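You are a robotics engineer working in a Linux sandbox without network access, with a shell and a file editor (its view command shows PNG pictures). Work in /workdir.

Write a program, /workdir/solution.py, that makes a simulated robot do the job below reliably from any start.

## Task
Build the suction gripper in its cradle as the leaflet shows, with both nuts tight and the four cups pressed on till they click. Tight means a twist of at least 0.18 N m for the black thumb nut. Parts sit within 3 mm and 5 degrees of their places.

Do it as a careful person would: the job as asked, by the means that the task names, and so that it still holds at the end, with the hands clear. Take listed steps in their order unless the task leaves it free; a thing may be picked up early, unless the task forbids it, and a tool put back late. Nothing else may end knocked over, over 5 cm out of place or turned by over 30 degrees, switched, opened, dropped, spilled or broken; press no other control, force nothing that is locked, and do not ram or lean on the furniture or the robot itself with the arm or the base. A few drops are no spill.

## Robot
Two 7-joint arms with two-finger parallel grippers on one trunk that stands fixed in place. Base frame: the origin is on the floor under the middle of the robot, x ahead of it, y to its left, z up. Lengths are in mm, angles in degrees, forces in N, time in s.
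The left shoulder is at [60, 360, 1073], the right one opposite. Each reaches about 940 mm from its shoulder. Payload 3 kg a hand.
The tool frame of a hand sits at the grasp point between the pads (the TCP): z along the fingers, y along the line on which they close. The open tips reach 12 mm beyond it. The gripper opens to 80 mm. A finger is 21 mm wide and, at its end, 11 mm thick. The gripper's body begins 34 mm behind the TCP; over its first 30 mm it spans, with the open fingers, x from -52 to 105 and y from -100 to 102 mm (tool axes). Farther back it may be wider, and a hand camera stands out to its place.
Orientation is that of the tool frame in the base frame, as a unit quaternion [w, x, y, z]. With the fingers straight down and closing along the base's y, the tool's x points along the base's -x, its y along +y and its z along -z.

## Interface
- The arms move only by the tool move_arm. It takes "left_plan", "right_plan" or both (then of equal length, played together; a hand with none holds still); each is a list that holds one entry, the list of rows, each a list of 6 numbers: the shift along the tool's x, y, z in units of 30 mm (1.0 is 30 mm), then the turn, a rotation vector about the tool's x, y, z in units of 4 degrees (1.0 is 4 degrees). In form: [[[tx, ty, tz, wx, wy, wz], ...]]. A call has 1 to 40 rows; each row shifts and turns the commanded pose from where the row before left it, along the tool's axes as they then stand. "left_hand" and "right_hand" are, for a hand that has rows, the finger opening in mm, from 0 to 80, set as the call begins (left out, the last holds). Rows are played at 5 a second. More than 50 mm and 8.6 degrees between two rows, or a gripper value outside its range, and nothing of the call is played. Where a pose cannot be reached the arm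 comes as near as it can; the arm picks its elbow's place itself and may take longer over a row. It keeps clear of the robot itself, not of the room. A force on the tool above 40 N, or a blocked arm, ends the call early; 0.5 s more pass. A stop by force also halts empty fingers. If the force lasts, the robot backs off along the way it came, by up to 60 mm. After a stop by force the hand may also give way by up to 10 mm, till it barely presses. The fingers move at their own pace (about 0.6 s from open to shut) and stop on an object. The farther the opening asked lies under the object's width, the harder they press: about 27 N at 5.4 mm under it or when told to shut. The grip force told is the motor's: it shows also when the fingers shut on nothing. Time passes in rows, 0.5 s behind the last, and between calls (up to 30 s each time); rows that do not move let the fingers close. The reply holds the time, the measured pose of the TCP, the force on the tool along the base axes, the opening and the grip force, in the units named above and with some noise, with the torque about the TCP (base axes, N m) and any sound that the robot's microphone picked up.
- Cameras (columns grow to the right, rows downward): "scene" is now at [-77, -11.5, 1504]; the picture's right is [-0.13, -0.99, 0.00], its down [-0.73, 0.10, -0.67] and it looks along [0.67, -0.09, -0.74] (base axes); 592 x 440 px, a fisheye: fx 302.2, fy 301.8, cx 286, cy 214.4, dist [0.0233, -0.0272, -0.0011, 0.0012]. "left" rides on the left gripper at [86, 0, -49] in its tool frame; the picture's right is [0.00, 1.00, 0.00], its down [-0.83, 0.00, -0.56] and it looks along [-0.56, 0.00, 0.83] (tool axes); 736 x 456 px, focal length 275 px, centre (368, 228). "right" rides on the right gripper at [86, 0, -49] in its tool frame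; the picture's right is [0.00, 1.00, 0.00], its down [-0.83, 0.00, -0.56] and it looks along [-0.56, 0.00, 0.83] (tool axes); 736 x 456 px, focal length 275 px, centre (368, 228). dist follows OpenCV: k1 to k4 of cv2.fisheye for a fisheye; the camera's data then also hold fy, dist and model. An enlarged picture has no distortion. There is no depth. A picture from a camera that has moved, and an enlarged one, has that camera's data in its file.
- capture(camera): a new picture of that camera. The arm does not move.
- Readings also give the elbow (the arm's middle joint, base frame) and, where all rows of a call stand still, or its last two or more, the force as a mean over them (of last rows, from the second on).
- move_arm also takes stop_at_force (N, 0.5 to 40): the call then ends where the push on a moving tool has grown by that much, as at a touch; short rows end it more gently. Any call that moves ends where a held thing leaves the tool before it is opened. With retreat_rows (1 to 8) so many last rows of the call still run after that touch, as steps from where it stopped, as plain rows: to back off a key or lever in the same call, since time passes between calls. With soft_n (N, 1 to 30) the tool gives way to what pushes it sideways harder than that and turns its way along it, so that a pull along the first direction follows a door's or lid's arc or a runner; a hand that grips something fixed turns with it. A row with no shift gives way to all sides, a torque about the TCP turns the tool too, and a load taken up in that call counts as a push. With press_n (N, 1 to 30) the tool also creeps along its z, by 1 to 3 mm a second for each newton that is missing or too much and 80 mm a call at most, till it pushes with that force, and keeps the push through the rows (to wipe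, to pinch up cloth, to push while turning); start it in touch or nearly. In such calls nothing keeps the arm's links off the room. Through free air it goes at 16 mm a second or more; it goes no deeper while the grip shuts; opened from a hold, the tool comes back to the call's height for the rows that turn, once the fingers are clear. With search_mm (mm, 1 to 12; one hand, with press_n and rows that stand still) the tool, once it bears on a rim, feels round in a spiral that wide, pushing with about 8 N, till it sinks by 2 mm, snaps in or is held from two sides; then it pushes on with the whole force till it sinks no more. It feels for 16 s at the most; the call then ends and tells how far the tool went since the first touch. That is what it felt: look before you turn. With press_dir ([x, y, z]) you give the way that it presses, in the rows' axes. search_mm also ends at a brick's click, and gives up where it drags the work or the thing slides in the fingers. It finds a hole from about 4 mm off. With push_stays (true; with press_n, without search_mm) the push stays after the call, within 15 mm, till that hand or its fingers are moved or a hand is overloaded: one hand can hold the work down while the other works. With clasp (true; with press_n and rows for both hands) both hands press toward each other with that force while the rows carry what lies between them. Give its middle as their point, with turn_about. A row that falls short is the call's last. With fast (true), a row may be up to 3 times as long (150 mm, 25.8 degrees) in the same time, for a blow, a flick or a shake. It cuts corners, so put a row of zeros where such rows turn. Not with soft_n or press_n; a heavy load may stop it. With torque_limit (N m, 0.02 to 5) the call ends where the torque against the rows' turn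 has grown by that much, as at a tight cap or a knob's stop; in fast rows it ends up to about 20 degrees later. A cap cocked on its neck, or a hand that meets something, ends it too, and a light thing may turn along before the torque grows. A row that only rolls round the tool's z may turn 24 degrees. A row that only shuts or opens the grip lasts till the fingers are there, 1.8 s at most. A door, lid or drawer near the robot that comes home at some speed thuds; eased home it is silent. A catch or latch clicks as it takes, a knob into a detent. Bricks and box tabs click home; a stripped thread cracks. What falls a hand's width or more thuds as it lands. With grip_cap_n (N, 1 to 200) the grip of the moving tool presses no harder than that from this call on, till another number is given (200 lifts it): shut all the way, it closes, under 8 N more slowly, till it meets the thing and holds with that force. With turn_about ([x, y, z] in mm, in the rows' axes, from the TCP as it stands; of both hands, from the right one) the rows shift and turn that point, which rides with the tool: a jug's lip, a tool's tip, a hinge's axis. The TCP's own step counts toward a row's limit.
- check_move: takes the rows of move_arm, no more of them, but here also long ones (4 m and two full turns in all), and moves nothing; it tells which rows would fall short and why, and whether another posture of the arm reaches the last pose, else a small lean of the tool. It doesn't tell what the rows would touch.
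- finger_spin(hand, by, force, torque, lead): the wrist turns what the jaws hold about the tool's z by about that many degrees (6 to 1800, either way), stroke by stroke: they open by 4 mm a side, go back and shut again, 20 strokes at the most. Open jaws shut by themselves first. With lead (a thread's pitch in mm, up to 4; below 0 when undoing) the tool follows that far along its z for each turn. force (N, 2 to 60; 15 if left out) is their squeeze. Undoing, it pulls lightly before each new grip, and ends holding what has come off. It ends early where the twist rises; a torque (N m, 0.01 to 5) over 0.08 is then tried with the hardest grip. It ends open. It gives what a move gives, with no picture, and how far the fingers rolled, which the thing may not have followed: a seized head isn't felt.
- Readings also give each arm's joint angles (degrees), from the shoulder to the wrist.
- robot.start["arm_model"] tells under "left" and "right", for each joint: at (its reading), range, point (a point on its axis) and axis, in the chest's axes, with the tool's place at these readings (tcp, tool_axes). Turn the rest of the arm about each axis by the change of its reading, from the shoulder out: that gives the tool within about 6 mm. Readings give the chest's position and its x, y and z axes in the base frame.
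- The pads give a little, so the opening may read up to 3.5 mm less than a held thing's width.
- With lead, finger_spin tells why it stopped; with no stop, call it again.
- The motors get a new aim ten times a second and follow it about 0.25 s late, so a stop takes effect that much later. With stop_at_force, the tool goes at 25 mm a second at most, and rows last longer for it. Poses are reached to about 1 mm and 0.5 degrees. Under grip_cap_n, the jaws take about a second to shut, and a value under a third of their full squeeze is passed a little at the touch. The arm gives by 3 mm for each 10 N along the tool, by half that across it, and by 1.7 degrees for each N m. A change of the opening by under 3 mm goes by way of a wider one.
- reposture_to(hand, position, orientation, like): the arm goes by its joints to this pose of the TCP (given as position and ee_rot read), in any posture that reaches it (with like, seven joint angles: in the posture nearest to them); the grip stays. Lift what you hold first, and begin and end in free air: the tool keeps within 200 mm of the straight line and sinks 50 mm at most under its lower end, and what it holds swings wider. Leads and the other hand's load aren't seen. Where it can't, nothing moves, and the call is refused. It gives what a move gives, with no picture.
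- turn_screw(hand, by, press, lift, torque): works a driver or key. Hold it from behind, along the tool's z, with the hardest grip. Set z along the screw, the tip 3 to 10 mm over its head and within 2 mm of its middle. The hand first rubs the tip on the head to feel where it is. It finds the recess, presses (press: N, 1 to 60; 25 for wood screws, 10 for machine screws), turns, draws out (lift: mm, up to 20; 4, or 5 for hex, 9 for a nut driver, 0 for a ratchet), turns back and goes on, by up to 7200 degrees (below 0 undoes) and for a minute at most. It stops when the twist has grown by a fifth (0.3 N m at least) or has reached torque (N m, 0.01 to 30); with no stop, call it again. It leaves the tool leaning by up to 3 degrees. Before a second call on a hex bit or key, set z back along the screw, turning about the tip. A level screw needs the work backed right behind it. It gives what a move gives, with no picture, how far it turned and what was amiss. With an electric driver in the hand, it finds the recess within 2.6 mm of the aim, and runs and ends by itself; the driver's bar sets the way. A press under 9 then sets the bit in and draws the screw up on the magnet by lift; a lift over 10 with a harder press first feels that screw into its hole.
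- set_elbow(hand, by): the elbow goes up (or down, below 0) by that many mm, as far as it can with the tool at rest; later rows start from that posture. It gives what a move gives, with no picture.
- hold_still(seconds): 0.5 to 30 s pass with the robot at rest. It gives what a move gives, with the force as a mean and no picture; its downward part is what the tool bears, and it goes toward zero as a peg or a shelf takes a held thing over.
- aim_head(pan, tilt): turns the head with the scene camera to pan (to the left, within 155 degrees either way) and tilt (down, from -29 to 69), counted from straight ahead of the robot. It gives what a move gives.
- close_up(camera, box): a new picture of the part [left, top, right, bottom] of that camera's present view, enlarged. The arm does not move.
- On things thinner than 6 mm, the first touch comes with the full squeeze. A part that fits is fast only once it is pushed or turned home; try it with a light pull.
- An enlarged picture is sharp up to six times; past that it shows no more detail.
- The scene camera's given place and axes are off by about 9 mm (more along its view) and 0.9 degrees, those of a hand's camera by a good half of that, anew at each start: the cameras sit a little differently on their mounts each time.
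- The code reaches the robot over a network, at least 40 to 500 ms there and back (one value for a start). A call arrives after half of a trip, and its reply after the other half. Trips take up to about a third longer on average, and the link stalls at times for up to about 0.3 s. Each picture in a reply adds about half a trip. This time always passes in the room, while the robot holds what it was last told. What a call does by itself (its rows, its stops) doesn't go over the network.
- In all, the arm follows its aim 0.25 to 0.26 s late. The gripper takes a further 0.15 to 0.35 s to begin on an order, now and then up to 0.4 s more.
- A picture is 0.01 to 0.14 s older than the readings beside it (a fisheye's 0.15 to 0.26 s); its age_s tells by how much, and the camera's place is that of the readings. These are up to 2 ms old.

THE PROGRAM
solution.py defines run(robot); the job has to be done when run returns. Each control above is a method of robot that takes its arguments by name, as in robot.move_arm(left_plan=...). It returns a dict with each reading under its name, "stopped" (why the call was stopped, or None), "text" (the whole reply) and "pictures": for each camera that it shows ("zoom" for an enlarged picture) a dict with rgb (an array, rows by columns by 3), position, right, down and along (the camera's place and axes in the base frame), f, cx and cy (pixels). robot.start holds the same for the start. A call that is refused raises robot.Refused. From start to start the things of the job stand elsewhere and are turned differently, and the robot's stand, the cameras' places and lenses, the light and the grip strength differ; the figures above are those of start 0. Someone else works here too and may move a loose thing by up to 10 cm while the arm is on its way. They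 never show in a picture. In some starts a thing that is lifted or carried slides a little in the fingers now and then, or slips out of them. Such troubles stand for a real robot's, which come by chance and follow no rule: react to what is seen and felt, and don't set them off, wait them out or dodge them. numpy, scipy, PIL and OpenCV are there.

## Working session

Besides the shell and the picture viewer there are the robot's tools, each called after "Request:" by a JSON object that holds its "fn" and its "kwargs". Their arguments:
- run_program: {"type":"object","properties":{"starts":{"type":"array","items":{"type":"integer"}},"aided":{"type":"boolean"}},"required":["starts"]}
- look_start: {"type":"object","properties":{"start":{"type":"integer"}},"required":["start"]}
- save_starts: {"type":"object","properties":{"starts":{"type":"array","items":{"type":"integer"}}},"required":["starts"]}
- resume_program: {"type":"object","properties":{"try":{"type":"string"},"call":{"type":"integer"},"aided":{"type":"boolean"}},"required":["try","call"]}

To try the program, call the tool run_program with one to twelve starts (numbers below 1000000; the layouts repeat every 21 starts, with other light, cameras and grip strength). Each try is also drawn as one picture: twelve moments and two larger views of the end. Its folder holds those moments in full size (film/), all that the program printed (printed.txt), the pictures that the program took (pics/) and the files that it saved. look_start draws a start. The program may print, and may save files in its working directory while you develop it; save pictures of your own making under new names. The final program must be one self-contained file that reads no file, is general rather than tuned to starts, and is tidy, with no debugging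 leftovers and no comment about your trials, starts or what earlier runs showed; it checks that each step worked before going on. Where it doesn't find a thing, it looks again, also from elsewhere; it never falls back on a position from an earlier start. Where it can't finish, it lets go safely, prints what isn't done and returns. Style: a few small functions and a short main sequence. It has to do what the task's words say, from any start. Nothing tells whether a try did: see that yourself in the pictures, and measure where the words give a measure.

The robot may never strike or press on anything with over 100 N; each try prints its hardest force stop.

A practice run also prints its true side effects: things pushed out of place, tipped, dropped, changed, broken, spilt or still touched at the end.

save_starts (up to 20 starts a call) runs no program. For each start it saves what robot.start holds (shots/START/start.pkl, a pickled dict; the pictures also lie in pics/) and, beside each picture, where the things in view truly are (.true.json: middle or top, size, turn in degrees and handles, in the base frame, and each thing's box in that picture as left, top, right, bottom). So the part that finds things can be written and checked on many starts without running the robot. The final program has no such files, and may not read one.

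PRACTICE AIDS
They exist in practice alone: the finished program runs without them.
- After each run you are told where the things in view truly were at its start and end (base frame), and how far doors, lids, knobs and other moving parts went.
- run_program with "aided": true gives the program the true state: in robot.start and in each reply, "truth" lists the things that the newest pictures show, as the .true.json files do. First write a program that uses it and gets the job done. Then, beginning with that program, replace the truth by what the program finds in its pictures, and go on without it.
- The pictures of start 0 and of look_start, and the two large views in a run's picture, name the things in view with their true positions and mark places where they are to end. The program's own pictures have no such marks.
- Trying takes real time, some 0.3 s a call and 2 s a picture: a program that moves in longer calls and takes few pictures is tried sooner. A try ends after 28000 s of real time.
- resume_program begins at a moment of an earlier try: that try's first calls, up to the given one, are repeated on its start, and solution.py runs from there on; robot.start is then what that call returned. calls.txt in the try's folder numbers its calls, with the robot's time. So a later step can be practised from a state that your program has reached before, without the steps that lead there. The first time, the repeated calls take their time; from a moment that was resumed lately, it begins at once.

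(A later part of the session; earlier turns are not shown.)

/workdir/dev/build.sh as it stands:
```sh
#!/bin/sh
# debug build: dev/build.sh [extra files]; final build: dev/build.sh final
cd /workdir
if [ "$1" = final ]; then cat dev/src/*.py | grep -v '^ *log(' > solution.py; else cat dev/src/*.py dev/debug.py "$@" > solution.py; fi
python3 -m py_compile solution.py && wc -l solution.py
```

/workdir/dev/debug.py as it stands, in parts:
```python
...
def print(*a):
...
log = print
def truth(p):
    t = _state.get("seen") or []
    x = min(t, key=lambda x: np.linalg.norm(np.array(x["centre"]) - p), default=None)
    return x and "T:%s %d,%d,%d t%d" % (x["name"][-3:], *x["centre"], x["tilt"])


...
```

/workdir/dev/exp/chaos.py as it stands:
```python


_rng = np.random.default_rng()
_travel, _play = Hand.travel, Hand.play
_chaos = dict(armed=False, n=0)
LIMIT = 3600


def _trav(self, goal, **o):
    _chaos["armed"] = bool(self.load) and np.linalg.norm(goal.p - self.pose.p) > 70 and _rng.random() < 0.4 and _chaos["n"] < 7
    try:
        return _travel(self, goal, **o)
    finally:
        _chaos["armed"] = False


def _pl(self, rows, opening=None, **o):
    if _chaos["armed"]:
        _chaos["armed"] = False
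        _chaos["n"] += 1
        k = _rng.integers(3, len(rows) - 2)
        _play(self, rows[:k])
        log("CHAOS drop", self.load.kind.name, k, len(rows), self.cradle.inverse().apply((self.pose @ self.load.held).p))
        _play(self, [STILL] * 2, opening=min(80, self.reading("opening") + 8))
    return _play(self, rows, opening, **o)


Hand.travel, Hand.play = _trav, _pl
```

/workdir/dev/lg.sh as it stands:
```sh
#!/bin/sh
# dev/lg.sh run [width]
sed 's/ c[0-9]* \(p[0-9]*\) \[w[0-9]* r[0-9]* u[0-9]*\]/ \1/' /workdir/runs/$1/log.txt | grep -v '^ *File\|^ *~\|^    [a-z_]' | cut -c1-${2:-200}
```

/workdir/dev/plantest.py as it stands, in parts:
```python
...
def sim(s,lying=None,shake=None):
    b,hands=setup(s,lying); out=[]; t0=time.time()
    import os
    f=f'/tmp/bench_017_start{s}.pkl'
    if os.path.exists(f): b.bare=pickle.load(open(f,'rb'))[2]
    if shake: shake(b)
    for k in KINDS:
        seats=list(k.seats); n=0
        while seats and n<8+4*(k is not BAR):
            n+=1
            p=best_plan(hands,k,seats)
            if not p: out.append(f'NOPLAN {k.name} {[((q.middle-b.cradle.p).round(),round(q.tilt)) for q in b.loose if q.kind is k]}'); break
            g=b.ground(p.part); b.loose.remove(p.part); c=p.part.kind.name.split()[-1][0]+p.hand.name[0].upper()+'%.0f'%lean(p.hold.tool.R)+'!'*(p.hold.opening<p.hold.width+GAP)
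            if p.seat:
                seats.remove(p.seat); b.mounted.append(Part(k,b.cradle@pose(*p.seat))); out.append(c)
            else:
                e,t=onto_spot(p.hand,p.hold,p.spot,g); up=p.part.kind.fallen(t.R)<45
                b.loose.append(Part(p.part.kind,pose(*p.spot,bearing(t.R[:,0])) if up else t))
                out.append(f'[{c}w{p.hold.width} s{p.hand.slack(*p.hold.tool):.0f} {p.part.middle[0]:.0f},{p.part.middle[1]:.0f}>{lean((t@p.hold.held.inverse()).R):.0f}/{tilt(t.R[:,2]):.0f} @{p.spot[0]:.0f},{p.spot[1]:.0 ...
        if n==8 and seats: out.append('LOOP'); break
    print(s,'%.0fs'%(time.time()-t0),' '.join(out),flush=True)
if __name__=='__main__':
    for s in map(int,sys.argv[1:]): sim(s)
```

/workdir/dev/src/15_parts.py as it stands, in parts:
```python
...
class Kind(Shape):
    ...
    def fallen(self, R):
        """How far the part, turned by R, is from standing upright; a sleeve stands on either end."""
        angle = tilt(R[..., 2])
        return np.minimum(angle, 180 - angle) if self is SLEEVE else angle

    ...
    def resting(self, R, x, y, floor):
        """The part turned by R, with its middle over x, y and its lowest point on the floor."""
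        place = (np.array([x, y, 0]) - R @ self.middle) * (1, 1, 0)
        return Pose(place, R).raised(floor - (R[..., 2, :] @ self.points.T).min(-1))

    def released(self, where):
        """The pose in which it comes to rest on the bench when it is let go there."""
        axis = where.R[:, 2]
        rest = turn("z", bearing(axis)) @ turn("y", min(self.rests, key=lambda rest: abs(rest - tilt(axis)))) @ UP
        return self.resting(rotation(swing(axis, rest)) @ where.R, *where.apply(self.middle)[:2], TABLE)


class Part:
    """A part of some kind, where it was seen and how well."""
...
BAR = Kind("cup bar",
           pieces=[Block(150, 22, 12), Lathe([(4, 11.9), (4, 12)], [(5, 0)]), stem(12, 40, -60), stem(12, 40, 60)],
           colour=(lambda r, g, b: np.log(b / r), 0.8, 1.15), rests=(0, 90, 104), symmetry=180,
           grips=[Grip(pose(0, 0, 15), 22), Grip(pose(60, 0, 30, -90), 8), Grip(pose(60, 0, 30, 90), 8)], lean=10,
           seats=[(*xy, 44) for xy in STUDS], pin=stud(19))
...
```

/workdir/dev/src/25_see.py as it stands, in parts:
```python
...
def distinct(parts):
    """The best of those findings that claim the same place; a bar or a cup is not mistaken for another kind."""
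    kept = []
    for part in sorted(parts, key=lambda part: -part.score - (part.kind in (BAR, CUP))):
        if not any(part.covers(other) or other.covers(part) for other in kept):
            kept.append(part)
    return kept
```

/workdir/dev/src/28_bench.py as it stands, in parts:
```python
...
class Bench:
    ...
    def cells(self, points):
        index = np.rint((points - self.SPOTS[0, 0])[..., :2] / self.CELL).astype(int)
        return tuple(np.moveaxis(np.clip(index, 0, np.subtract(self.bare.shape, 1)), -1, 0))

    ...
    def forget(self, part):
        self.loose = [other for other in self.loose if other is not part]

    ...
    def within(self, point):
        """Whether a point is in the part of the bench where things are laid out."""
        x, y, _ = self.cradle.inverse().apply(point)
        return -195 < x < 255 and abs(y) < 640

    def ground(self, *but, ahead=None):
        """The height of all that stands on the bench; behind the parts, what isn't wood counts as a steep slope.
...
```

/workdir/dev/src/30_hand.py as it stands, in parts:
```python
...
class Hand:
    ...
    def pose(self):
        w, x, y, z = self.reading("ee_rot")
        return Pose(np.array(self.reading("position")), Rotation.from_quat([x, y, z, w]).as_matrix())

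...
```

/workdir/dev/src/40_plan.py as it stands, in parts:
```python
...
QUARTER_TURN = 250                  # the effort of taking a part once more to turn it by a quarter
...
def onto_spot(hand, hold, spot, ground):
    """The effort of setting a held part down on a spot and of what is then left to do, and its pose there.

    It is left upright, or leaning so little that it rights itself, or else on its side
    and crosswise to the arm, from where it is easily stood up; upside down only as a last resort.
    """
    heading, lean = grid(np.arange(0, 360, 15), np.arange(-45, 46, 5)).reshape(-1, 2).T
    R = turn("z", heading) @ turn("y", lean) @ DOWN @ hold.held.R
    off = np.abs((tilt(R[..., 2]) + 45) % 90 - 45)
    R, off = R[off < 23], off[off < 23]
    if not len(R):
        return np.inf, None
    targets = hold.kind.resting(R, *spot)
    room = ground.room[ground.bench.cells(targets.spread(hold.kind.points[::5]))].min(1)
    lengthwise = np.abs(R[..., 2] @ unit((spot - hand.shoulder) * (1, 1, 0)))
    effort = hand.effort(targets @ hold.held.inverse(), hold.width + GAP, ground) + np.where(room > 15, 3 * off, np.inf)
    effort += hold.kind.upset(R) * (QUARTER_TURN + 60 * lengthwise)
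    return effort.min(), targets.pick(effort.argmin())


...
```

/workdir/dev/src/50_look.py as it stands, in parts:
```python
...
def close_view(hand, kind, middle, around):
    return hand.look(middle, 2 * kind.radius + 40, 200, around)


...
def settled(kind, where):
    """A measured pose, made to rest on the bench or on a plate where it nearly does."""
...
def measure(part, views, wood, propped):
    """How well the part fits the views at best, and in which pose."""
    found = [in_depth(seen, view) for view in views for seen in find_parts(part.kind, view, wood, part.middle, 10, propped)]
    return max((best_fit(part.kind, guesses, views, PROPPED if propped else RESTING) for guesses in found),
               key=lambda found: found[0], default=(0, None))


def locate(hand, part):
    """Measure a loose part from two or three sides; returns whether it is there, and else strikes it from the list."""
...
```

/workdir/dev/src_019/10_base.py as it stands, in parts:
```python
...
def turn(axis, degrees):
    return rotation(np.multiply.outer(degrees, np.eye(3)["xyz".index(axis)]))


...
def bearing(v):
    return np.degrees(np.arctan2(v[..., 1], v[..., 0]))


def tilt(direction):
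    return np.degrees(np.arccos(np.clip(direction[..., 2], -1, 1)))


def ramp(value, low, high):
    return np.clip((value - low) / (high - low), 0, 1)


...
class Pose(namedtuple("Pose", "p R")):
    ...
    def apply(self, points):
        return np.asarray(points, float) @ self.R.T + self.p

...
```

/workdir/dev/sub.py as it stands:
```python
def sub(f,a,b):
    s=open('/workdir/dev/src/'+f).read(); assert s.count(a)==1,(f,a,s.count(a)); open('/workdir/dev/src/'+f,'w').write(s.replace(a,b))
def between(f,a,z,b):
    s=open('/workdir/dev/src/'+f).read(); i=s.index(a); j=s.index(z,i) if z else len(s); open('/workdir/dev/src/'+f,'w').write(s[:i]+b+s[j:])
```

```bash
cd /workdir; cat > /tmp/ed.py <<'E'
exec(open('/workdir/dev/sub.py').read())
between('50_look.py','def locate(','def check_unmoved','''def locate(hand, part):
    """Measure a loose part from two or three sides; returns whether it is there, and else strikes it from the list."""
    bench, kind = hand.bench, part.kind
    bench.forget(part)
    views = [close_view(hand, kind, part.middle, around) for around in (0, 150)]
    score, where = measure(part, views, hand.wood, propped=False)
    if score < 0.65:
        views.append(close_view(hand, kind, part.middle, 75))
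        free, propped = (measure(part, views, hand.wood, propped) for propped in (False, True))
        score, where = propped if propped[0] > free[0] + 0.05 else free
    log("locate", kind.name, score, len(views), where and where.apply(kind.middle), where and tilt(where.R[:, 2]), truth(part.middle))
    if score > 0.45:
        bench.loose = distinct(bench.loose + [Part(kind, settled(kind, where), Part.MEASURED)])
    return score > 0.45


''')
E
python3 /tmp/ed.py; dev/build.sh dev/exp/chaos.py
python3 - <<'E'
s=open('/workdir/dev/plantest.py').read()
s=s.replace("up=p.part.kind.fallen(t.R)<45\n","\n").replace("pose(*p.spot,bearing(t.R[:,0])) if up else t","p.part.kind.released(t)")
s=s.replace("n<8+4*(k is not BAR)","n<12").replace("n==8 and","n==12 and")
s=s.replace("if __name__","""def mover(seed):
    rng=np.random.default_rng(seed)
    def f(b):
        for _ in range(200):
            q=b.loose[rng.integers(len(b.loose))]
            if q.kind is BAR: continue
            a=rng.uniform(0,360); xy=q.middle[:2]+rng.uniform(40,100)*turn('z',a)[:2,0]
            rest=180 if rng.random()<.6 else rng.choice(q.kind.rests[1:])
            new=Part(q.kind,q.kind.resting(turn('z',rng.uniform(0,360))@turn('x',rest),*xy,740))
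            g=b.ground(q)
            if b.within(new.middle) and g.room[b.cells(new.points)].min()>3:
                b.forget(q); b.loose.append(new); print('  moved',q.kind.name,rest,xy.round(),'r%.0f'%np.hypot(xy[0]-60,abs(xy[1])-360),flush=True); return
    return f
if __name__""").replace("for s in map(int,sys.argv[1:]): sim(s)","for s in map(int,sys.argv[1:]): sim(s%20,shake=mover(s) if s>=20 else None)")
open('/workdir/dev/plantest.py','w').write(s)
E
export OMP_NUM_THREADS=1; (python3 dev/plantest.py 20 21 22 23 24 25 26 > /tmp/p1.txt 2>&1 &) ; python3 dev/plantest.py 27 28 29 30 31 32 33 > /tmp/p2.txt 2>&1; sleep 20; cat /tmp/p1.txt /tmp/p2.txt
```

```text
1472 solution.py
  moved cup 180 [ 555. -470.] r507
0 27s [sR30w16 s9 844,-15>30/0 @660,88] [cR25w38 s189 709,-336>0/90 @756,-536] [cR45w27 s124 555,-470>35/100 @564,-344] [cR30w38 s64 756,-536>40/0 @756,-512] [cR30w38 s264 564,-344>40/0 @564,-296] bR0 bL0 nL0 nR0 sR0 sL0 sR0 sR0 cR0 cR0 cR0 cR20
  moved thumb nut 180 [ 558. -281.] r504
1 22s [cR20w38 s15 855,-89>20/0 @660,-176] [nL30w27 s31 558,-281>45/105 @564,-152] [nL30w27 s63 564,-152>45/15 @564,-128] bL0 bL10 nL0 nL0 sL0 sL0 sR0 sL10 cR0 cR0 cR10 [cR20w38 s7 885,-171>20/0 @660,-104] cL0
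  moved thumb nut 90 [ 732. -422.] r675
2 9s [nR45w27 s65 732,-422>35/10 @732,-536] bR0 bL0 nL0 nR0 sL0 sL0 sL0 sR10 cL0 cR0 cR0 cR10
  moved cup 180 [ 565. -177.] r537
3 26s [bL10w8 s9 885,334>10/0 @780,400] [sR30w16 s151 605,93>45/15 @564,88] [cR30w38 s18 903,-218>30/0 @780,-392] [cL45w27 s55 565,-177>35/100 @660,208] [cL41w38 s175 660,208>30/0 @708,184] bL0 bR0 nR0 nL0 sR0 sL0 sL0 sL20 cL0 cL0 cR0 cR20
  moved sleeve 180 [541. 187.] r511
4 18s [sL10w16 s22 828,123>10/0 @732,184] [sR0w16 s65 541,187>0/180 @564,136] [sR0w16 s86 564,136>0/180 @564,136] [sR0w16 s86 564,136>0/180 @564,136] [sR0w16 s86 564,136>0/180 @564,136] [sR0w16 s86 564,136>0/180 @564,136] [sR0w16 s86 564,136>0/180 @564,136] [sR0w16 s86 564,136>0/180 @564,136] [sR0w16 s86 564,136>0/180 @564,136] [sR0w16 s86 564,136>0/180 @564,136] [sR0w16 s86 564,136>0/180 @564,136] [sR0w16 s86 564,136>0/180 @564,136] LOOP
  moved thumb nut 180 [692. 345.] r632
5 20s [sL30w16 s3 903,151>30/0 @780,376] [cR30w38 s8 926,-397>30/0 @756,-512] [cR20w38 s4 895,-197>20/0 @708,-296] [nL45w27 s30 692,345>30/105 @732,328] [nL45w27 s84 732,328>35/10 @708,256] bR0 bL0 nL0 nR0 sL0 sL0 sL10 [sL0w16 s7 847,343>0/0 @612,112] sR0 cR0 cR0 cR0 cR20
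  moved cup 70 [ 654. -220.] r611
  moved sleeve 180 [879.  46.] r877
7 29s [sL30w16 s5 875,71>30/0 @780,304] [cR40w38 s11 921,-493>40/0 @756,-536] [cR20w38 s41 860,-410>0/90 @684,-584] [sL40w16 s6 879,46>40/180 @588,40] [cR30w38 s125 684,-584>40/0 @708,-608] [sL0w16 s174 588,40>0/180 @588,64] [sL0w16 s186 588,64>0/180 @588,64] [sL0w16 s186 588,64>0/180 @588,64] [sL0w16 s186 588,64>0/180 @588,64] [sL0w16 s186 588,64>0/180 @588,64] [sL0w16 s186 588,64>0/180 @588,64] [sL0w16 s186 588,64>0/180 @588,64] LOOP
  moved cup 180 [ 666. -458.] r614
8 16s [nR30w27 s10 919,-389>30/0 @732,-536] [cR45w27 s180 666,-458>35/100 @636,-512] [cR30w38 s180 636,-512>40/0 @636,-560] bR0 bR0 nL0 nR0 sL0 sL0 sL0 sR20 cR0 cR0 cR0 cR20
  moved cup 180 [ 646. -448.] r592
9 15s [nL10w27 s15 871,338>10/0 @804,400] [cR45w27 s92 646,-448>35/100 @636,-488] [cR40w38 s169 636,-488>30/0 @684,-488] bR0 bL0 nR0 nL0 sL0 sL0 sL0 sL20 cR0 cR0 cR0 cR20
  moved sleeve 180 [884. 307.] r826
10 20s [cR30w38 s5 919,-226>30/0 @732,-416] [sL20w16 s24 884,307>20/180 @756,496] [sL0w16 s84 756,496>0/180 @756,520] [sL0w16 s79 756,520>0/180 @756,544] [sL0w16 s73 756,544>0/180 @756,544] [sL0w16 s73 756,544>0/180 @756,544] [sL0w16 s73 756,544>0/180 @756,544] [sL0w16 s73 756,544>0/180 @756,544] [sL0w16 s73 756,544>0/180 @756,544] [sL0w16 s73 756,544>0/180 @756,544] [sL0w16 s73 756,544>0/180 @756,544] [sL0w16 s73 756,544>0/180 @756,544] LOOP
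  moved cup 180 [ 690. -376.] r630
11 13s [nR10w27 s27 848,-247>10/0 @612,-320] [cR45w27 s26 690,-376>35/100 @660,-368] [cR32w38 s146 660,-368>40/0 @636,-488] bR0 bL0 nR0 nR0 sL0 sL0 sR0 sL20 cR0 cR0 cR0 cR20
  moved sleeve 180 [646. 210.] r604
12 19s [bR0w8 s131 741,-113>0/0 @756,-344] [cR40w38 s10 931,-205>40/0 @708,-416] [cR30w38 s18 883,-122>30/0 @660,-80] [sL20w16 s198 646,210>20/180 @588,352] [sL0w16 s261 588,352>0/180 @612,352] [sL0w16 s238 612,352>0/180 @612,352] [sL0w16 s238 612,352>0/180 @612,352] [sL0w16 s238 612,352>0/180 @612,352] [sL0w16 s238 612,352>0/180 @612,352] [sL0w16 s238 612,352>0/180 @612,352] [sL0w16 s238 612,352>0/180 @612,352] [sL0w16 s238 612,352>0/180 @612,352] LOOP
  moved cup 180 [ 582. -520.] r546
13 22s [bL0w8 s198 641,86>0/0 @612,136] [sL40w16 s4 913,118>40/0 @780,400] [cR45w27 s125 582,-520>35/100 @588,-512] [cR30w38 s227 588,-512>40/0 @636,-560] bR0 bR10! nL0 nR0 sR0 sL0 sL0 [sL0w16 s72 780,400>0/0 @636,160] sR0 cR0 cR0 cR0 cR10
```

```bash
cd /workdir; cat > /tmp/ed.py <<'E'
exec(open('/workdir/dev/sub.py').read())
sub('40_plan.py','(QUARTER_TURN + 60 * lengthwise)','(QUARTER_TURN + 50 * lengthwise + 60 * ramp(room, 55, 15))')
E
python3 /tmp/ed.py; sed -i "s/new=Part(q.kind,q.kind.resting(turn('z',rng.uniform(0,360))@turn('x',rest),\*xy,740))/new=Part(q.kind,settled(q.kind,q.kind.resting(turn('z',rng.uniform(0,360))@turn('x',rest),*xy,740)))/" dev/plantest.py; tail -2 /tmp/p1.txt; dev/build.sh dev/exp/chaos.py
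```

```text
  moved cup 70 [ 654. -220.] r611
6 30s [sL10w16 s13 847,167>10/90 @708,352] [sL0w16 s141 677,146>0/0 @612,64] [cL32w38 s24 654,-220>40/0 @660,-200] [sL30w16 s132 708,352>45/165 @684,376] [sL0w16 s167 684,376>0/180 @684,352] [sL0w16 s168 684,352>0/180 @684,352] [sL0w16 s168 684,352>0/180 @684,352] [sL0w16 s168 684,352>0/180 @684,352] [sL0w16 s168 684,352>0/180 @684,352] [sL0w16 s168 684,352>0/180 @684,352] [sL0w16 s168 684,352>0/180 @684,352] [sL0w16 s168 684,352>0/180 @684,352] LOOP
1472 solution.py
```

Request:
{"fn": "run_program", "kwargs": {"starts": [2,5,19,3,10,13,15,16], "aided": true}}

```text
start 2: the program ran to its end; ended at 1585 s after 444 calls; force stops 0; side effects: none; picture: runs/021_start2/film.png
truly, at the start (base frame, mm): cup bar middle [643.0, 253.0, 760.0], turned -147.0 degrees; white sleeve middle [599.0, 43.0, 749.0], turned 121.0 degrees; white sleeve middle [785.0, 205.0, 757.0], turned -133.0 degrees; cup bar middle [649.0, -239.0, 760.0], turned -83.0 degrees; white sleeve middle [600.0, 194.0, 749.0], turned -91.0 degrees; white sleeve middle [828.0, 194.0, 757.0], turned 147.0 degrees; black thumb nut middle [620.0, 87.0, 748.0], turned -55.0 degrees; orange suction cup middle [561.0, -366.0, 756.0], turned 87.0 degrees; orange suction cup middle [561.0, -111.0, 756.0], turned -90.0 degrees; black thumb nut middle [718.0, -465.0, 748.0], turned 86.0 degrees; orange suction cup middle [842.0, -229.0, 756.0], turned -161.0 degrees; orange suction cup middle [675.0, -405.0, 756.0], turned 78.0 degrees; gripper beam middle [714.0, -59.0, 775.0], turned -90.0 degrees
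truly, at the end (base frame, mm): cup bar middle [714.0, 19.0, 804.0], turned -91.0 degrees; white sleeve middle [718.0, -82.0, 793.0], turned 161.0 degrees; white sleeve middle [654.0, -136.0, 805.0], turned -159.0 degrees; cup bar middle [713.0, -137.0, 804.0], turned -91.0 degrees; white sleeve middle [655.0, 20.0, 805.0], turned -106.0 degrees; white sleeve middle [775.0, 17.0, 805.0], turned 162.0 degrees; black thumb nut middle [714.0, 19.0, 804.0], turned -110.0 degrees; orange suction cup middle [561.0, -366.0, 756.0], turned 87.0 degrees; orange suction cup middle [561.0, -111.0, 756.0], turned -90.0 degrees; black thumb nut middle [713.0, -137.0, 804.0], turned 93.0 degrees; orange suction cup middle [842.0, -229.0, 756.0], turned -161.0 degrees; orange suction cup middle [675.0, -405.0, 756.0], turned 78.0 degrees
("RESURVEY" in l for l in _lines) > 2: raise SystemError("debug cap")
                                                                            ^^^^^^^^^^^^^^^^^^^^^^^^^^^^^^
SystemError: debug cap

start 5: the program ran to its end; ended at 2080 s after 593 calls; force stops 0; side effects: none; picture: runs/021_start5/film.png
truly, at the start (base frame, mm): cup bar middle [657.0, 191.0, 760.0], turned -112.0 degrees; white sleeve middle [903.0, 151.0, 749.0], turned 5.0 degrees; white sleeve middle [764.0, 128.0, 749.0], turned 57.0 degrees; cup bar middle [631.0, -182.0, 760.0], turned -162.0 degrees; white sleeve middle [612.0, -48.0, 749.0], turned -132.0 degrees; white sleeve middle [847.0, 343.0, 749.0], turned -110.0 degrees; black thumb nut middle [639.0, 345.0, 748.0], turned 103.0 degrees; orange suction cup middle [753.0, -227.0, 756.0], turned 92.0 degrees; orange suction cup middle [926.0, -397.0, 756.0], turned -138.0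 degrees; black thumb nut middle [691.0, -437.0, 748.0], turned 27.0 degrees; orange suction cup middle [895.0, -197.0, 756.0], turned 89.0 degrees; orange suction cup middle [705.0, -363.0, 756.0], turned 133.0 degrees; gripper beam middle [749.0, -23.0, 775.0], turned -90.0 degrees
truly, at the end (base frame, mm): cup bar middle [748.0, 54.0, 804.0], turned -89.0 degrees; white sleeve middle [703.0, -86.0, 755.0], turned 91.0 degrees; white sleeve middle [689.0, -101.0, 805.0], turned 73.0 degrees; cup bar middle [748.0, -102.0, 804.0], turned 90.0 degrees; white sleeve middle [689.0, 53.0, 805.0], turned 69.0 degrees; white sleeve middle [808.0, 54.0, 805.0], turned -112.0 degrees; black thumb nut middle [749.0, 54.0, 804.0], turned 50.0 degrees; orange suction cup middle [753.0, -227.0, 756.0], turned 92.0 degrees; orange suction cup middle [756.0, -512.0, 756.0], turned -108.0 degrees; black thumb nut middle [749.0, -102.0, 804.0], turned -14.0 degrees; orange suction cup middle [608.0, -224.0, 756.0], turned 114.0 degrees; orange suction cup middle [705.0, -363.0, 756.0], turned 133.0 degrees
2071 c592 p208 [w1459 r1089 u246] Not finished: no sleeve was found within reach.

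start 19: the program ran to its end; ended at 2209 s after 680 calls; force stops 0; side effects: none; picture: runs/021_start19/film.png
truly, at the start (base frame, mm): cup bar middle [790.0, 277.0, 760.0], turned 94.0 degrees; white sleeve middle [620.0, 340.0, 749.0], turned -76.0 degrees; white sleeve middle [700.0, 364.0, 749.0], turned -29.0 degrees; cup bar middle [642.0, -329.0, 760.0], turned -112.0 degrees; white sleeve middle [697.0, 424.0, 749.0], turned -42.0 degrees; white sleeve middle [594.0, 286.0, 749.0], turned 151.0 degrees; black thumb nut middle [651.0, 248.0, 748.0], turned -30.0 degrees; orange suction cup middle [789.0, -32.0, 764.0], turned 42.0 degrees; orange suction cup middle [564.0, -50.0, 756.0], turned -116.0 degrees; black thumb nut middle [584.0, -222.0, 748.0], turned 180.0 degrees; orange suction cup middle [612.0, -4.0, 756.0], turned -85.0 degrees; orange suction cup middle [901.0, -120.0, 756.0], turned -83.0 degrees; gripper beam middle [714.0, 83.0, 775.0], turned -90.0 degrees
truly, at the end (base frame, mm): cup bar middle [714.0, 162.0, 804.0], turned 90.0 degrees; white sleeve middle [653.0, 7.0, 805.0], turned -136.0 degrees; white sleeve middle [773.0, 162.0, 805.0], turned -43.0 degrees; cup bar middle [713.0, 6.0, 804.0], turned 88.0 degrees; white sleeve middle [773.0, 4.0, 805.0], turned -71.0 degrees; white sleeve middle [654.0, 162.0, 805.0], turned 148.0 degrees; black thumb nut middle [714.0, 161.0, 804.0], turned -178.0 degrees; orange suction cup middle [773.0, 4.0, 830.0], turned -18.0 degrees; orange suction cup middle [653.0, 7.0, 830.0], turned -116.0 degrees; black thumb nut middle [714.0, 5.0, 804.0], turned 174.0 degrees; orange suction cup middle [654.0, 162.0, 830.0], turned -90.0 degrees; orange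 suction cup middle [774.0, 162.0, 830.0], turned -113.0 degrees
2203 c679 p210 [w1443 r1147 u182] The suction gripper is built.

start 3: the program ran to its end; ended at 1094 s after 342 calls; force stops 0; side effects: none; picture: runs/021_start3/film.png
truly, at the start (base frame, mm): cup bar middle [885.0, 334.0, 760.0], turned 170.0 degrees; white sleeve middle [587.0, 262.0, 749.0], turned -13.0 degrees; white sleeve middle [609.0, 152.0, 749.0], turned -53.0 degrees; cup bar middle [674.0, -163.0, 760.0], turned -85.0 degrees; white sleeve middle [655.0, 335.0, 749.0], turned 35.0 degrees; white sleeve middle [605.0, 93.0, 747.0], turned -86.0 degrees; black thumb nut middle [813.0, 156.0, 748.0], turned 20.0 degrees; orange suction cup middle [549.0, -228.0, 756.0], turned -177.0 degrees; orange suction cup middle [560.0, -18.0, 756.0], turned -123.0 degrees; black thumb nut middle [620.0, -256.0, 748.0], turned -123.0 degrees; orange suction cup middle [729.0, -280.0, 764.0], turned -51.0 degrees; orange suction cup middle [903.0, -218.0, 756.0], turned -37.0 degrees; gripper beam middle [714.0, 12.0, 775.0], turned -90.0 degrees
truly, at the end (base frame, mm): cup bar middle [705.0, 128.0, 752.0], turned 86.0 degrees; white sleeve middle [587.0, 262.0, 749.0], turned -13.0 degrees; white sleeve middle [609.0, 152.0, 749.0], turned -53.0 degrees; cup bar middle [714.0, -66.0, 804.0], turned -90.0 degrees; white sleeve middle [655.0, 335.0, 749.0], turned 35.0 degrees; white sleeve middle [564.0, 88.0, 749.0], turned -7.0 degrees; black thumb nut middle [813.0, 156.0, 748.0], turned 20.0 degrees; orange suction cup middle [549.0, -228.0, 756.0], turned -177.0 degrees; orange suction cup middle [560.0, -18.0, 756.0], turned -123.0 degrees; black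 thumb nut middle [620.0, -256.0, 748.0], turned -123.0 degrees; orange suction cup middle [729.0, -280.0, 764.0], turned -51.0 degrees; orange suction cup middle [781.0, -393.0, 756.0], turned -7.0 degrees
1085 c341 p139 [w820 r500 u204] Not finished: no cup bar was found within reach.

start 10: the program ran to its end; ended at 2344 s after 694 calls; force stops 0; side effects: none; picture: runs/021_start10/film.png
truly, at the start (base frame, mm): cup bar middle [608.0, 235.0, 760.0], turned 25.0 degrees; white sleeve middle [925.0, 287.0, 749.0], turned 115.0 degrees; white sleeve middle [679.0, 339.0, 749.0], turned -105.0 degrees; cup bar middle [639.0, -223.0, 760.0], turned 175.0 degrees; white sleeve middle [595.0, 131.0, 749.0], turned -146.0 degrees; white sleeve middle [728.0, 204.0, 749.0], turned 159.0 degrees; black thumb nut middle [760.0, 394.0, 748.0], turned 23.0 degrees; orange suction cup middle [564.0, -116.0, 756.0], turned 99.0 degrees; orange suction cup middle [919.0, -226.0, 756.0], turned 1.0 degrees; black thumb nut middle [557.0, -38.0, 748.0], turned 64.0 degrees; orange suction cup middle [832.0, -426.0, 756.0], turned -179.0 degrees; orange suction cup middle [556.0, -295.0, 756.0], turned -160.0 degrees; gripper beam middle [714.0, 12.0, 775.0], turned -90.0 degrees
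truly, at the end (base frame, mm): cup bar middle [715.0, 89.0, 804.0], turned -91.0 degrees; white sleeve middle [654.0, -65.0, 805.0], turned -157.0 degrees; white sleeve middle [655.0, 90.0, 805.0], turned -136.0 degrees; cup bar middle [713.0, -67.0, 804.0], turned 89.0 degrees; white sleeve middle [774.0, -68.0, 805.0], turned 174.0 degrees; white sleeve middle [775.0, 88.0, 805.0], turned 179.0 degrees; black thumb nut middle [714.0, 90.0, 804.0], turned -11.0 degrees; orange suction cup middle [654.0, -65.0, 830.0], turned 144.0 degrees; orange suction cup middle [775.0, 89.0, 830.0], turned 25.0 degrees; black thumb nut middle [714.0, -66.0, 804.0], turned 8.0 degrees; orange suction cup middle [655.0, 90.0, 830.0], turned 5.0 degrees; orange suction cup middle [773.0, -68.0, 830.0], turned -152.0 degrees
2337 c693 p229 [w1576 r1228 u238] The suction gripper is built.

start 13: the program ran to its end; ended at 2302 s after 622 calls; force stops 0; side effects: none; picture: runs/021_start13/film.png
truly, at the start (base frame, mm): cup bar middle [641.0, 86.0, 760.0], turned -78.0 degrees; white sleeve middle [715.0, 336.0, 749.0], turned -65.0 degrees; white sleeve middle [598.0, 240.0, 749.0], turned -162.0 degrees; cup bar middle [723.0, -248.0, 760.0], turned -65.0 degrees; white sleeve middle [556.0, -15.0, 749.0], turned -48.0 degrees; white sleeve middle [913.0, 118.0, 749.0], turned -141.0 degrees; black thumb nut middle [675.0, 220.0, 748.0], turned 20.0 degrees; orange suction cup middle [608.0, -343.0, 756.0], turned -64.0 degrees; orange suction cup middle [863.0, -250.0, 756.0], turned 42.0 degrees; black thumb nut middle [579.0, -103.0, 748.0], turned 155.0 degrees; orange suction cup middle [668.0, -481.0, 756.0], turned 71.0 degrees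; orange suction cup middle [842.0, -468.0, 756.0], turned -165.0 degrees; gripper beam middle [714.0, -59.0, 775.0], turned -90.0 degrees
truly, at the end (base frame, mm): cup bar middle [715.0, 19.0, 804.0], turned -90.0 degrees; white sleeve middle [652.0, -135.0, 805.0], turned -110.0 degrees; white sleeve middle [655.0, 19.0, 805.0], turned -178.0 degrees; cup bar middle [712.0, -136.0, 804.0], turned -91.0 degrees; white sleeve middle [772.0, -137.0, 805.0], turned -165.0 degrees; white sleeve middle [775.0, 19.0, 805.0], turned -52.0 degrees; black thumb nut middle [714.0, 20.0, 804.0], turned -22.0 degrees; orange suction cup middle [652.0, -135.0, 830.0], turned -56.0 degrees; orange suction cup middle [775.0, 19.0, 830.0], turned 72.0 degrees; black thumb nut middle [713.0, -136.0, 804.0], turned -164.0 degrees; orange suction cup middle [772.0, -137.0, 830.0], turned 85.0 degrees; orange suction cup middle [655.0, 20.0, 830.0], turned -120.0 degrees
2295 c621 p200 [w1448 r1145 u196] The suction gripper is built.

start 15: the program ran to its end; ended at 2124 s after 601 calls; force stops 0; side effects: none; picture: runs/021_start15/film.png
truly, at the start (base frame, mm): cup bar middle [661.0, 200.0, 760.0], turned -72.0 degrees; white sleeve middle [885.0, 260.0, 749.0], turned -130.0 degrees; white sleeve middle [628.0, 278.0, 749.0], turned 22.0 degrees; cup bar middle [638.0, -160.0, 760.0], turned -126.0 degrees; white sleeve middle [588.0, 263.0, 749.0], turned 122.0 degrees; white sleeve middle [564.0, 221.0, 749.0], turned -149.0 degrees; black thumb nut middle [814.0, 149.0, 748.0], turned -105.0 degrees; orange suction cup middle [624.0, -336.0, 756.0], turned -179.0 degrees; orange suction cup middle [724.0, -380.0, 756.0], turned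 71.0 degrees; black thumb nut middle [775.0, -417.0, 748.0], turned 128.0 degrees; orange suction cup middle [586.0, -249.0, 756.0], turned -10.0 degrees; orange suction cup middle [904.0, -223.0, 756.0], turned 114.0 degrees; gripper beam middle [714.0, 12.0, 775.0], turned -90.0 degrees
truly, at the end (base frame, mm): cup bar middle [714.0, 90.0, 804.0], turned -90.0 degrees; white sleeve middle [773.0, -67.0, 805.0], turned -153.0 degrees; white sleeve middle [774.0, 89.0, 805.0], turned -23.0 degrees; cup bar middle [712.0, -66.0, 804.0], turned -91.0 degrees; white sleeve middle [652.0, -65.0, 805.0], turned 100.0 degrees; white sleeve middle [654.0, 90.0, 805.0], turned -163.0 degrees; black thumb nut middle [714.0, 90.0, 804.0], turned -87.0 degrees; orange suction cup middle [654.0, 90.0, 830.0], turned -151.0 degrees; orange suction cup middle [680.0, -71.0, 813.0], turned 91.0 degrees; black thumb nut middle [713.0, -66.0, 804.0], turned 159.0 degrees; orange suction cup middle [772.0, -67.0, 830.0], turned -11.0 degrees; orange suction cup middle [652.0, -65.0, 830.0], turned -72.0 degrees
2116 c600 p213 [w1426 r1137 u169] Not finished: no cup was found within reach.

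start 16: the program ran to its end; ended at 2112 s after 646 calls; force stops 0; side effects: none; picture: runs/021_start16/film.png
truly, at the start (base frame, mm): cup bar middle [705.0, 480.0, 760.0], turned -40.0 degrees; white sleeve middle [688.0, 379.0, 749.0], turned -41.0 degrees; white sleeve middle [900.0, 270.0, 749.0], turned 113.0 degrees; cup bar middle [616.0, 13.0, 760.0], turned 12.0 degrees; white sleeve middle [852.0, 389.0, 757.0], turned 113.0 degrees; white sleeve middle [662.0, 303.0, 749.0], turned 35.0 degrees; black thumb nut middle [718.0, 289.0, 748.0], turned -133.0 degrees; orange suction cup middle [674.0, -127.0, 756.0], turned 0.0 degrees; orange suction cup middle [707.0, -65.0, 756.0], turned 157.0 degrees; black thumb nut middle [574.0, -75.0, 748.0], turned 93.0 degrees; orange suction cup middle [700.0, -282.0, 756.0], turned -83.0 degrees; orange suction cup middle [796.0, -282.0, 756.0], turned -119.0 degrees; gripper beam middle [749.0, 118.0, 775.0], turned -90.0 degrees
truly, at the end (base frame, mm): cup bar middle [750.0, 196.0, 804.0], turned 90.0 degrees; white sleeve middle [689.0, 40.0, 805.0], turned -89.0 degrees; white sleeve middle [809.0, 40.0, 805.0], turned 51.0 degrees; cup bar middle [749.0, 40.0, 804.0], turned 90.0 degrees; white sleeve middle [810.0, 196.0, 805.0], turned -7.0 degrees; white sleeve middle [691.0, 196.0, 805.0], turned 29.0 degrees; black thumb nut middle [750.0, 196.0, 804.0], turned -130.0 degrees; orange suction cup middle [690.0, 196.0, 830.0], turned 30.0 degrees; orange suction cup middle [689.0, 40.0, 830.0], turned 155.0 degrees; black thumb nut middle [748.0, 40.0, 804.0], turned 72.0 degrees; orange suction cup middle [810.0, 196.0, 830.0], turned -24.0 degrees; orange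 suction cup middle [809.0, 40.0, 830.0], turned -135.0 degrees
2107 c645 p221 [w1413 r1119 u180] The suction gripper is built.
```

```bash
cd /workdir; for s in 2 5 19 3 10 13 15 16; do echo "== $s"; dev/lg.sh 021_start$s 150 | grep -A4 "CHAOS\|left the tool\|been moved" | grep "CHAOS\|locate\|RESURVEY\|left the tool\|been moved" | cut -c1-130 | sed 's/the commanded.*//'; done
```

```text
== 2
 370 p55 Trying again: the cup bar has been moved.
 396 p59 locate cup bar 0.75 2 [ 613.13 -279.47  760.1 ] 0.82 T:bar 613,-279,760 t0
 557 p74 CHAOS drop thumb nut 20 29 [-31.39 100.69  91.49]
1211 p119 CHAOS drop sleeve 30 37 [ 62.82 107.55  97.63]
1247 p125 locate sleeve 0.89 2 [776.5   49.14 757.3 ] 1.16 T:eve 777,49,757 t0
1447 p143 CHAOS drop sleeve 36 52 [  4.77 -23.12  61.39]
1487 p150 locate sleeve 0 3 None None T:cup 842,-229,756 t0
1487 p150 RESURVEY [(cup,[675 -405],1.00,0) (cup,[561 -366],1.00,0) (cup,[842 -229],1.00,0) (cup,[561 -111],1.00,0)]
== 5
 409 p56 CHAOS drop cup 23 39 [  18.95 -239.76   42.73]
 505 p64 CHAOS drop cup bar 9 29 [-111.71 -155.48   79.54]
 543 p70 locate cup bar 0.81 2 [ 637.68 -178.1   759.32] 0.37 T:bar 638,-179,760 t0
 570 p73    ! stopped in row 8 (right hand): the held thing left the tool; 
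 609 p79 locate cup bar 0.82 2 [ 639.38 -177.54  759.42] 0.43 T:bar 639,-178,760 t0
 994 p100 CHAOS drop thumb nut 41 54 [ -15.36 -157.95   77.64]
1031 p106 locate thumb nut 0.81 2 [ 733.71 -181.07  748.14] 0.55 T:nut 734,-181,748 t0
1051 p109 locate cup 0.78 3 [ 753.09 -276.05  757.24] 84.72 T:cup 753,-276,758 t85
1406 p124 CHAOS drop sleeve 25 30 [-69.94  64.7   96.03]
1450 p131 locate sleeve 0 3 None None T:eve 618,91,747 t90
1473 p134 locate sleeve 0 3 None None T:eve 618,91,747 t90
== 19
 435 p59 CHAOS drop cup 15 20 [-143.15   -4.41   15.77]
 467 p63 locate cup 0.88 2 [569.59  77.5  756.14] 0.48 T:cup 570,78,756 t0
 614 p75 CHAOS drop cup bar 44 55 [ -12.3  -132.96   56.27]
 648 p81 locate cup bar 0.71 2 [701.74 -49.86 759.25] 0.66 T:bar 702,-50,760 t0
 780 p93 CHAOS drop thumb nut 17 25 [-20.12 105.79  71.65]
 816 p99 locate thumb nut 0.72 2 [706.35 237.98 742.44] 1.02 T:nut 706,238,748 t180
 976 p111 CHAOS drop thumb nut 5 23 [-26.17 166.13  32.75]
1012 p117 locate thumb nut 0.74 2 [689.6  247.96 742.73] 0.67 T:nut 690,248,748 t180
1040 p120 CHAOS drop thumb nut 16 23 [ -7.49 105.87  76.65]
1076 p126 locate thumb nut 0.83 2 [704.56 217.47 748.64] 0.93 T:nut 705,217,748 t0
1697 p156 CHAOS drop sleeve 8 67 [-89.33 210.22  11.75]
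1733 p162 locate sleeve 0.90 2 [624.51 293.48 749.03] 0.23 T:eve 625,293,749 t0
1763 p165 CHAOS drop sleeve 25 61 [-78.8  101.24  95.35]
1799 p171 locate sleeve 0.94 2 [636.29 183.59 757.11] 1.05 T:eve 637,184,757 t0
== 3
 558 p64 CHAOS drop cup bar 43 52 [  8.15 121.    69.26]
 601 p71 locate cup bar 0.57 3 [719.73 187.12 759.29] 0.36 T:bar 719,187,760 t0
 680 p77 CHAOS drop cup bar 23 28 [-4.79 92.94 75.46]
 716 p83 locate cup bar 0.76 2 [704.65 127.5  751.41] 86.48 T:bar 705,128,752 t86
== 10
 344 p53 Trying again: the cup has been moved.
 369 p57 locate cup 0.92 2 [ 881.47 -180.26  754.86] 0.18 T:cup 881,-180,756 t0
 449 p63 CHAOS drop cup bar 27 33 [-13.45  96.23  73.86]
 482 p69 locate cup bar 0.72 2 [696.38 151.88 752.05] 90.27 T:bar 697,152,751 t90
 511 p70 CHAOS drop cup bar 30 37 [-86.75 328.2   31.88]
 539 p74 locate cup bar 0.77 2 [627.05 334.97 760.07] 0.23 T:bar 627,335,760 t0
 634 p83    ! stopped in row 22 (left hand): the held thing left the tool; 
 669 p89 locate cup bar 0.71 2 [653.41 245.37 759.68] 0.38 T:bar 654,245,760 t0
 981 p104    ! stopped in row 9 (left hand): the held thing left the tool; 
1017 p110 locate thumb nut 0.84 2 [759.12 387.04 748.66] 0.40 T:nut 759,387,748 t0
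1380 p131    ! stopped in row 22 (right hand): the held thing left the tool; 
1422 p137 locate sleeve 0.88 2 [615.59  63.12 748.81] 0.64 T:eve 615,63,749 t0
1576 p152 CHAOS drop cup 9 26 [-121.83 -112.35   46.3 ]
1608 p158 locate cup 0.86 2 [591.39 -99.98 754.69] 0.43 T:cup 591,-100,756 t0
1704 p167 CHAOS drop cup 30 54 [ -26.8  -169.87   46.2 ]
1738 p173 locate cup 0.91 2 [ 686.24 -158.66  754.63] 0.06 T:cup 686,-158,756 t0
1827 p182 CHAOS drop cup 52 93 [   8.76 -120.26   79.49]
1863 p188 locate cup 0.87 2 [ 722.45 -178.07  755.03] 179.90 T:cup 722,-178,756 t180
1943 p192 CHAOS drop cup 3 17 [ -77.89 -234.96   22.34]
1976 p196 locate cup 0.76 2 [ 637.42 -208.6   752.49] 71.37 T:cup 637,-209,753 t72
2050 p202 CHAOS drop cup 28 60 [-85.96 -68.98 118.69]
2084 p208 locate cup 0.78 2 [577.11 -43.69 754.79] 179.53 T:cup 577,-44,756 t180
== 13
 670 p79 CHAOS drop cup bar 20 31 [ -45.75 -118.81   76.84]
 708 p85 locate cup bar 0.67 2 [ 646.54 -169.15  759.18] 89.46 T:bar 646,-169,759 t90
 754 p86 CHAOS drop cup bar 45 78 [-66.56  75.24 100.2 ]
 791 p90 locate cup bar 0.76 2 [604.07 -24.53 765.31] 4.88 T:bar 604,-24,766 t5
 884 p96 CHAOS drop cup bar 7 52 [-101.05  195.14   69.64]
 933 p102 locate cup bar 0.80 2 [612.18 136.86 760.22] 0.24 T:bar 612,137,760 t0
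1043 p111 CHAOS drop thumb nut 11 33 [-126.69  -44.85   99.03]
1085 p117 locate thumb nut 0.83 2 [ 587.31 -103.44  748.17] 0.15 T:nut 587,-103,748 t0
1595 p134 CHAOS drop sleeve 22 32 [-97.29 -47.31  83.44]
1634 p140 locate sleeve 0.83 2 [ 616.2  -106.19  748.07] 0.46 T:eve 616,-106,749 t0
1988 p170 CHAOS drop cup 16 41 [ -83.54 -176.71   15.74]
2025 p176 locate cup 0.91 2 [ 630.62 -235.37  755.39] 0.15 T:cup 631,-235,756 t0
== 15
1178 p95 CHAOS drop sleeve 15 68 [-106.49  157.61   20.82]
1216 p101 locate sleeve 0.80 2 [606.08 169.29 747.86] 178.66 T:eve 606,169,749 t0
1325 p110 CHAOS drop sleeve 15 58 [149.26 180.24  45.42]
1366 p116 locate sleeve 0.77 2 [861.81 193.79 748.88] 0.48 T:eve 862,194,749 t0
1465 p125 CHAOS drop cup 3 25 [  65.97 -163.5    25.45]
1502 p131 locate cup 0.89 2 [ 779.61 -151.96  756.18] 0.27 T:cup 779,-152,756 t0
1533 p134 CHAOS drop cup 12 25 [  63.85 -133.73   68.75]
1570 p140 locate cup 0.92 2 [ 777.33 -121.02  756.11] 0.13 T:cup 777,-121,756 t0
1769 p158 CHAOS drop cup 33 81 [ -76.42 -159.29   72.25]
1808 p164 locate cup 0.94 2 [ 637.47 -146.87  756.09] 0.11 T:cup 637,-147,756 t0
1848 p167 CHAOS drop cup 55 88 [-37.7  -80.71 116.75]
== 16
 429 p61 CHAOS drop cup bar 39 47 [ -6.32 116.79  71.99]
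 462 p67 locate cup bar 0.78 2 [742.86 254.76 760.1 ] 0.75 T:bar 742,255,760 t0
 897 p94 CHAOS drop thumb nut 7 34 [-119.38  -35.55   38.79]
 935 p100 locate thumb nut 0.78 2 [628.81  82.64 748.32] 0.25 T:nut 629,83,748 t0
1191 p110 CHAOS drop sleeve 10 28 [-78.75 149.1   46.39]
1226 p116 locate sleeve 0.82 2 [671.36 267.72 748.48] 2.05 T:eve 671,268,749 t0
1259 p119 CHAOS drop sleeve 28 37 [-60.66 118.84  90.39]
1363 p132 CHAOS drop sleeve 10 38 [103.23 268.29  98.9 ]
1403 p138 locate sleeve 0.87 2 [854.01 385.45 756.73] 0.80 T:eve 854,386,757 t0
1643 p173 CHAOS drop sleeve 47 69 [-65.32   8.76  54.3 ]
1678 p179 locate sleeve 0.85 2 [684.04 126.99 756.69] 1.55 T:eve 684,127,757 t180
1769 p188 CHAOS drop cup 7 28 [ -44.78 -159.77   32.08]
1803 p194 locate cup 0.84 2 [703.8  -41.97 756.13] 0.16 T:cup 704,-42,756 t0
```

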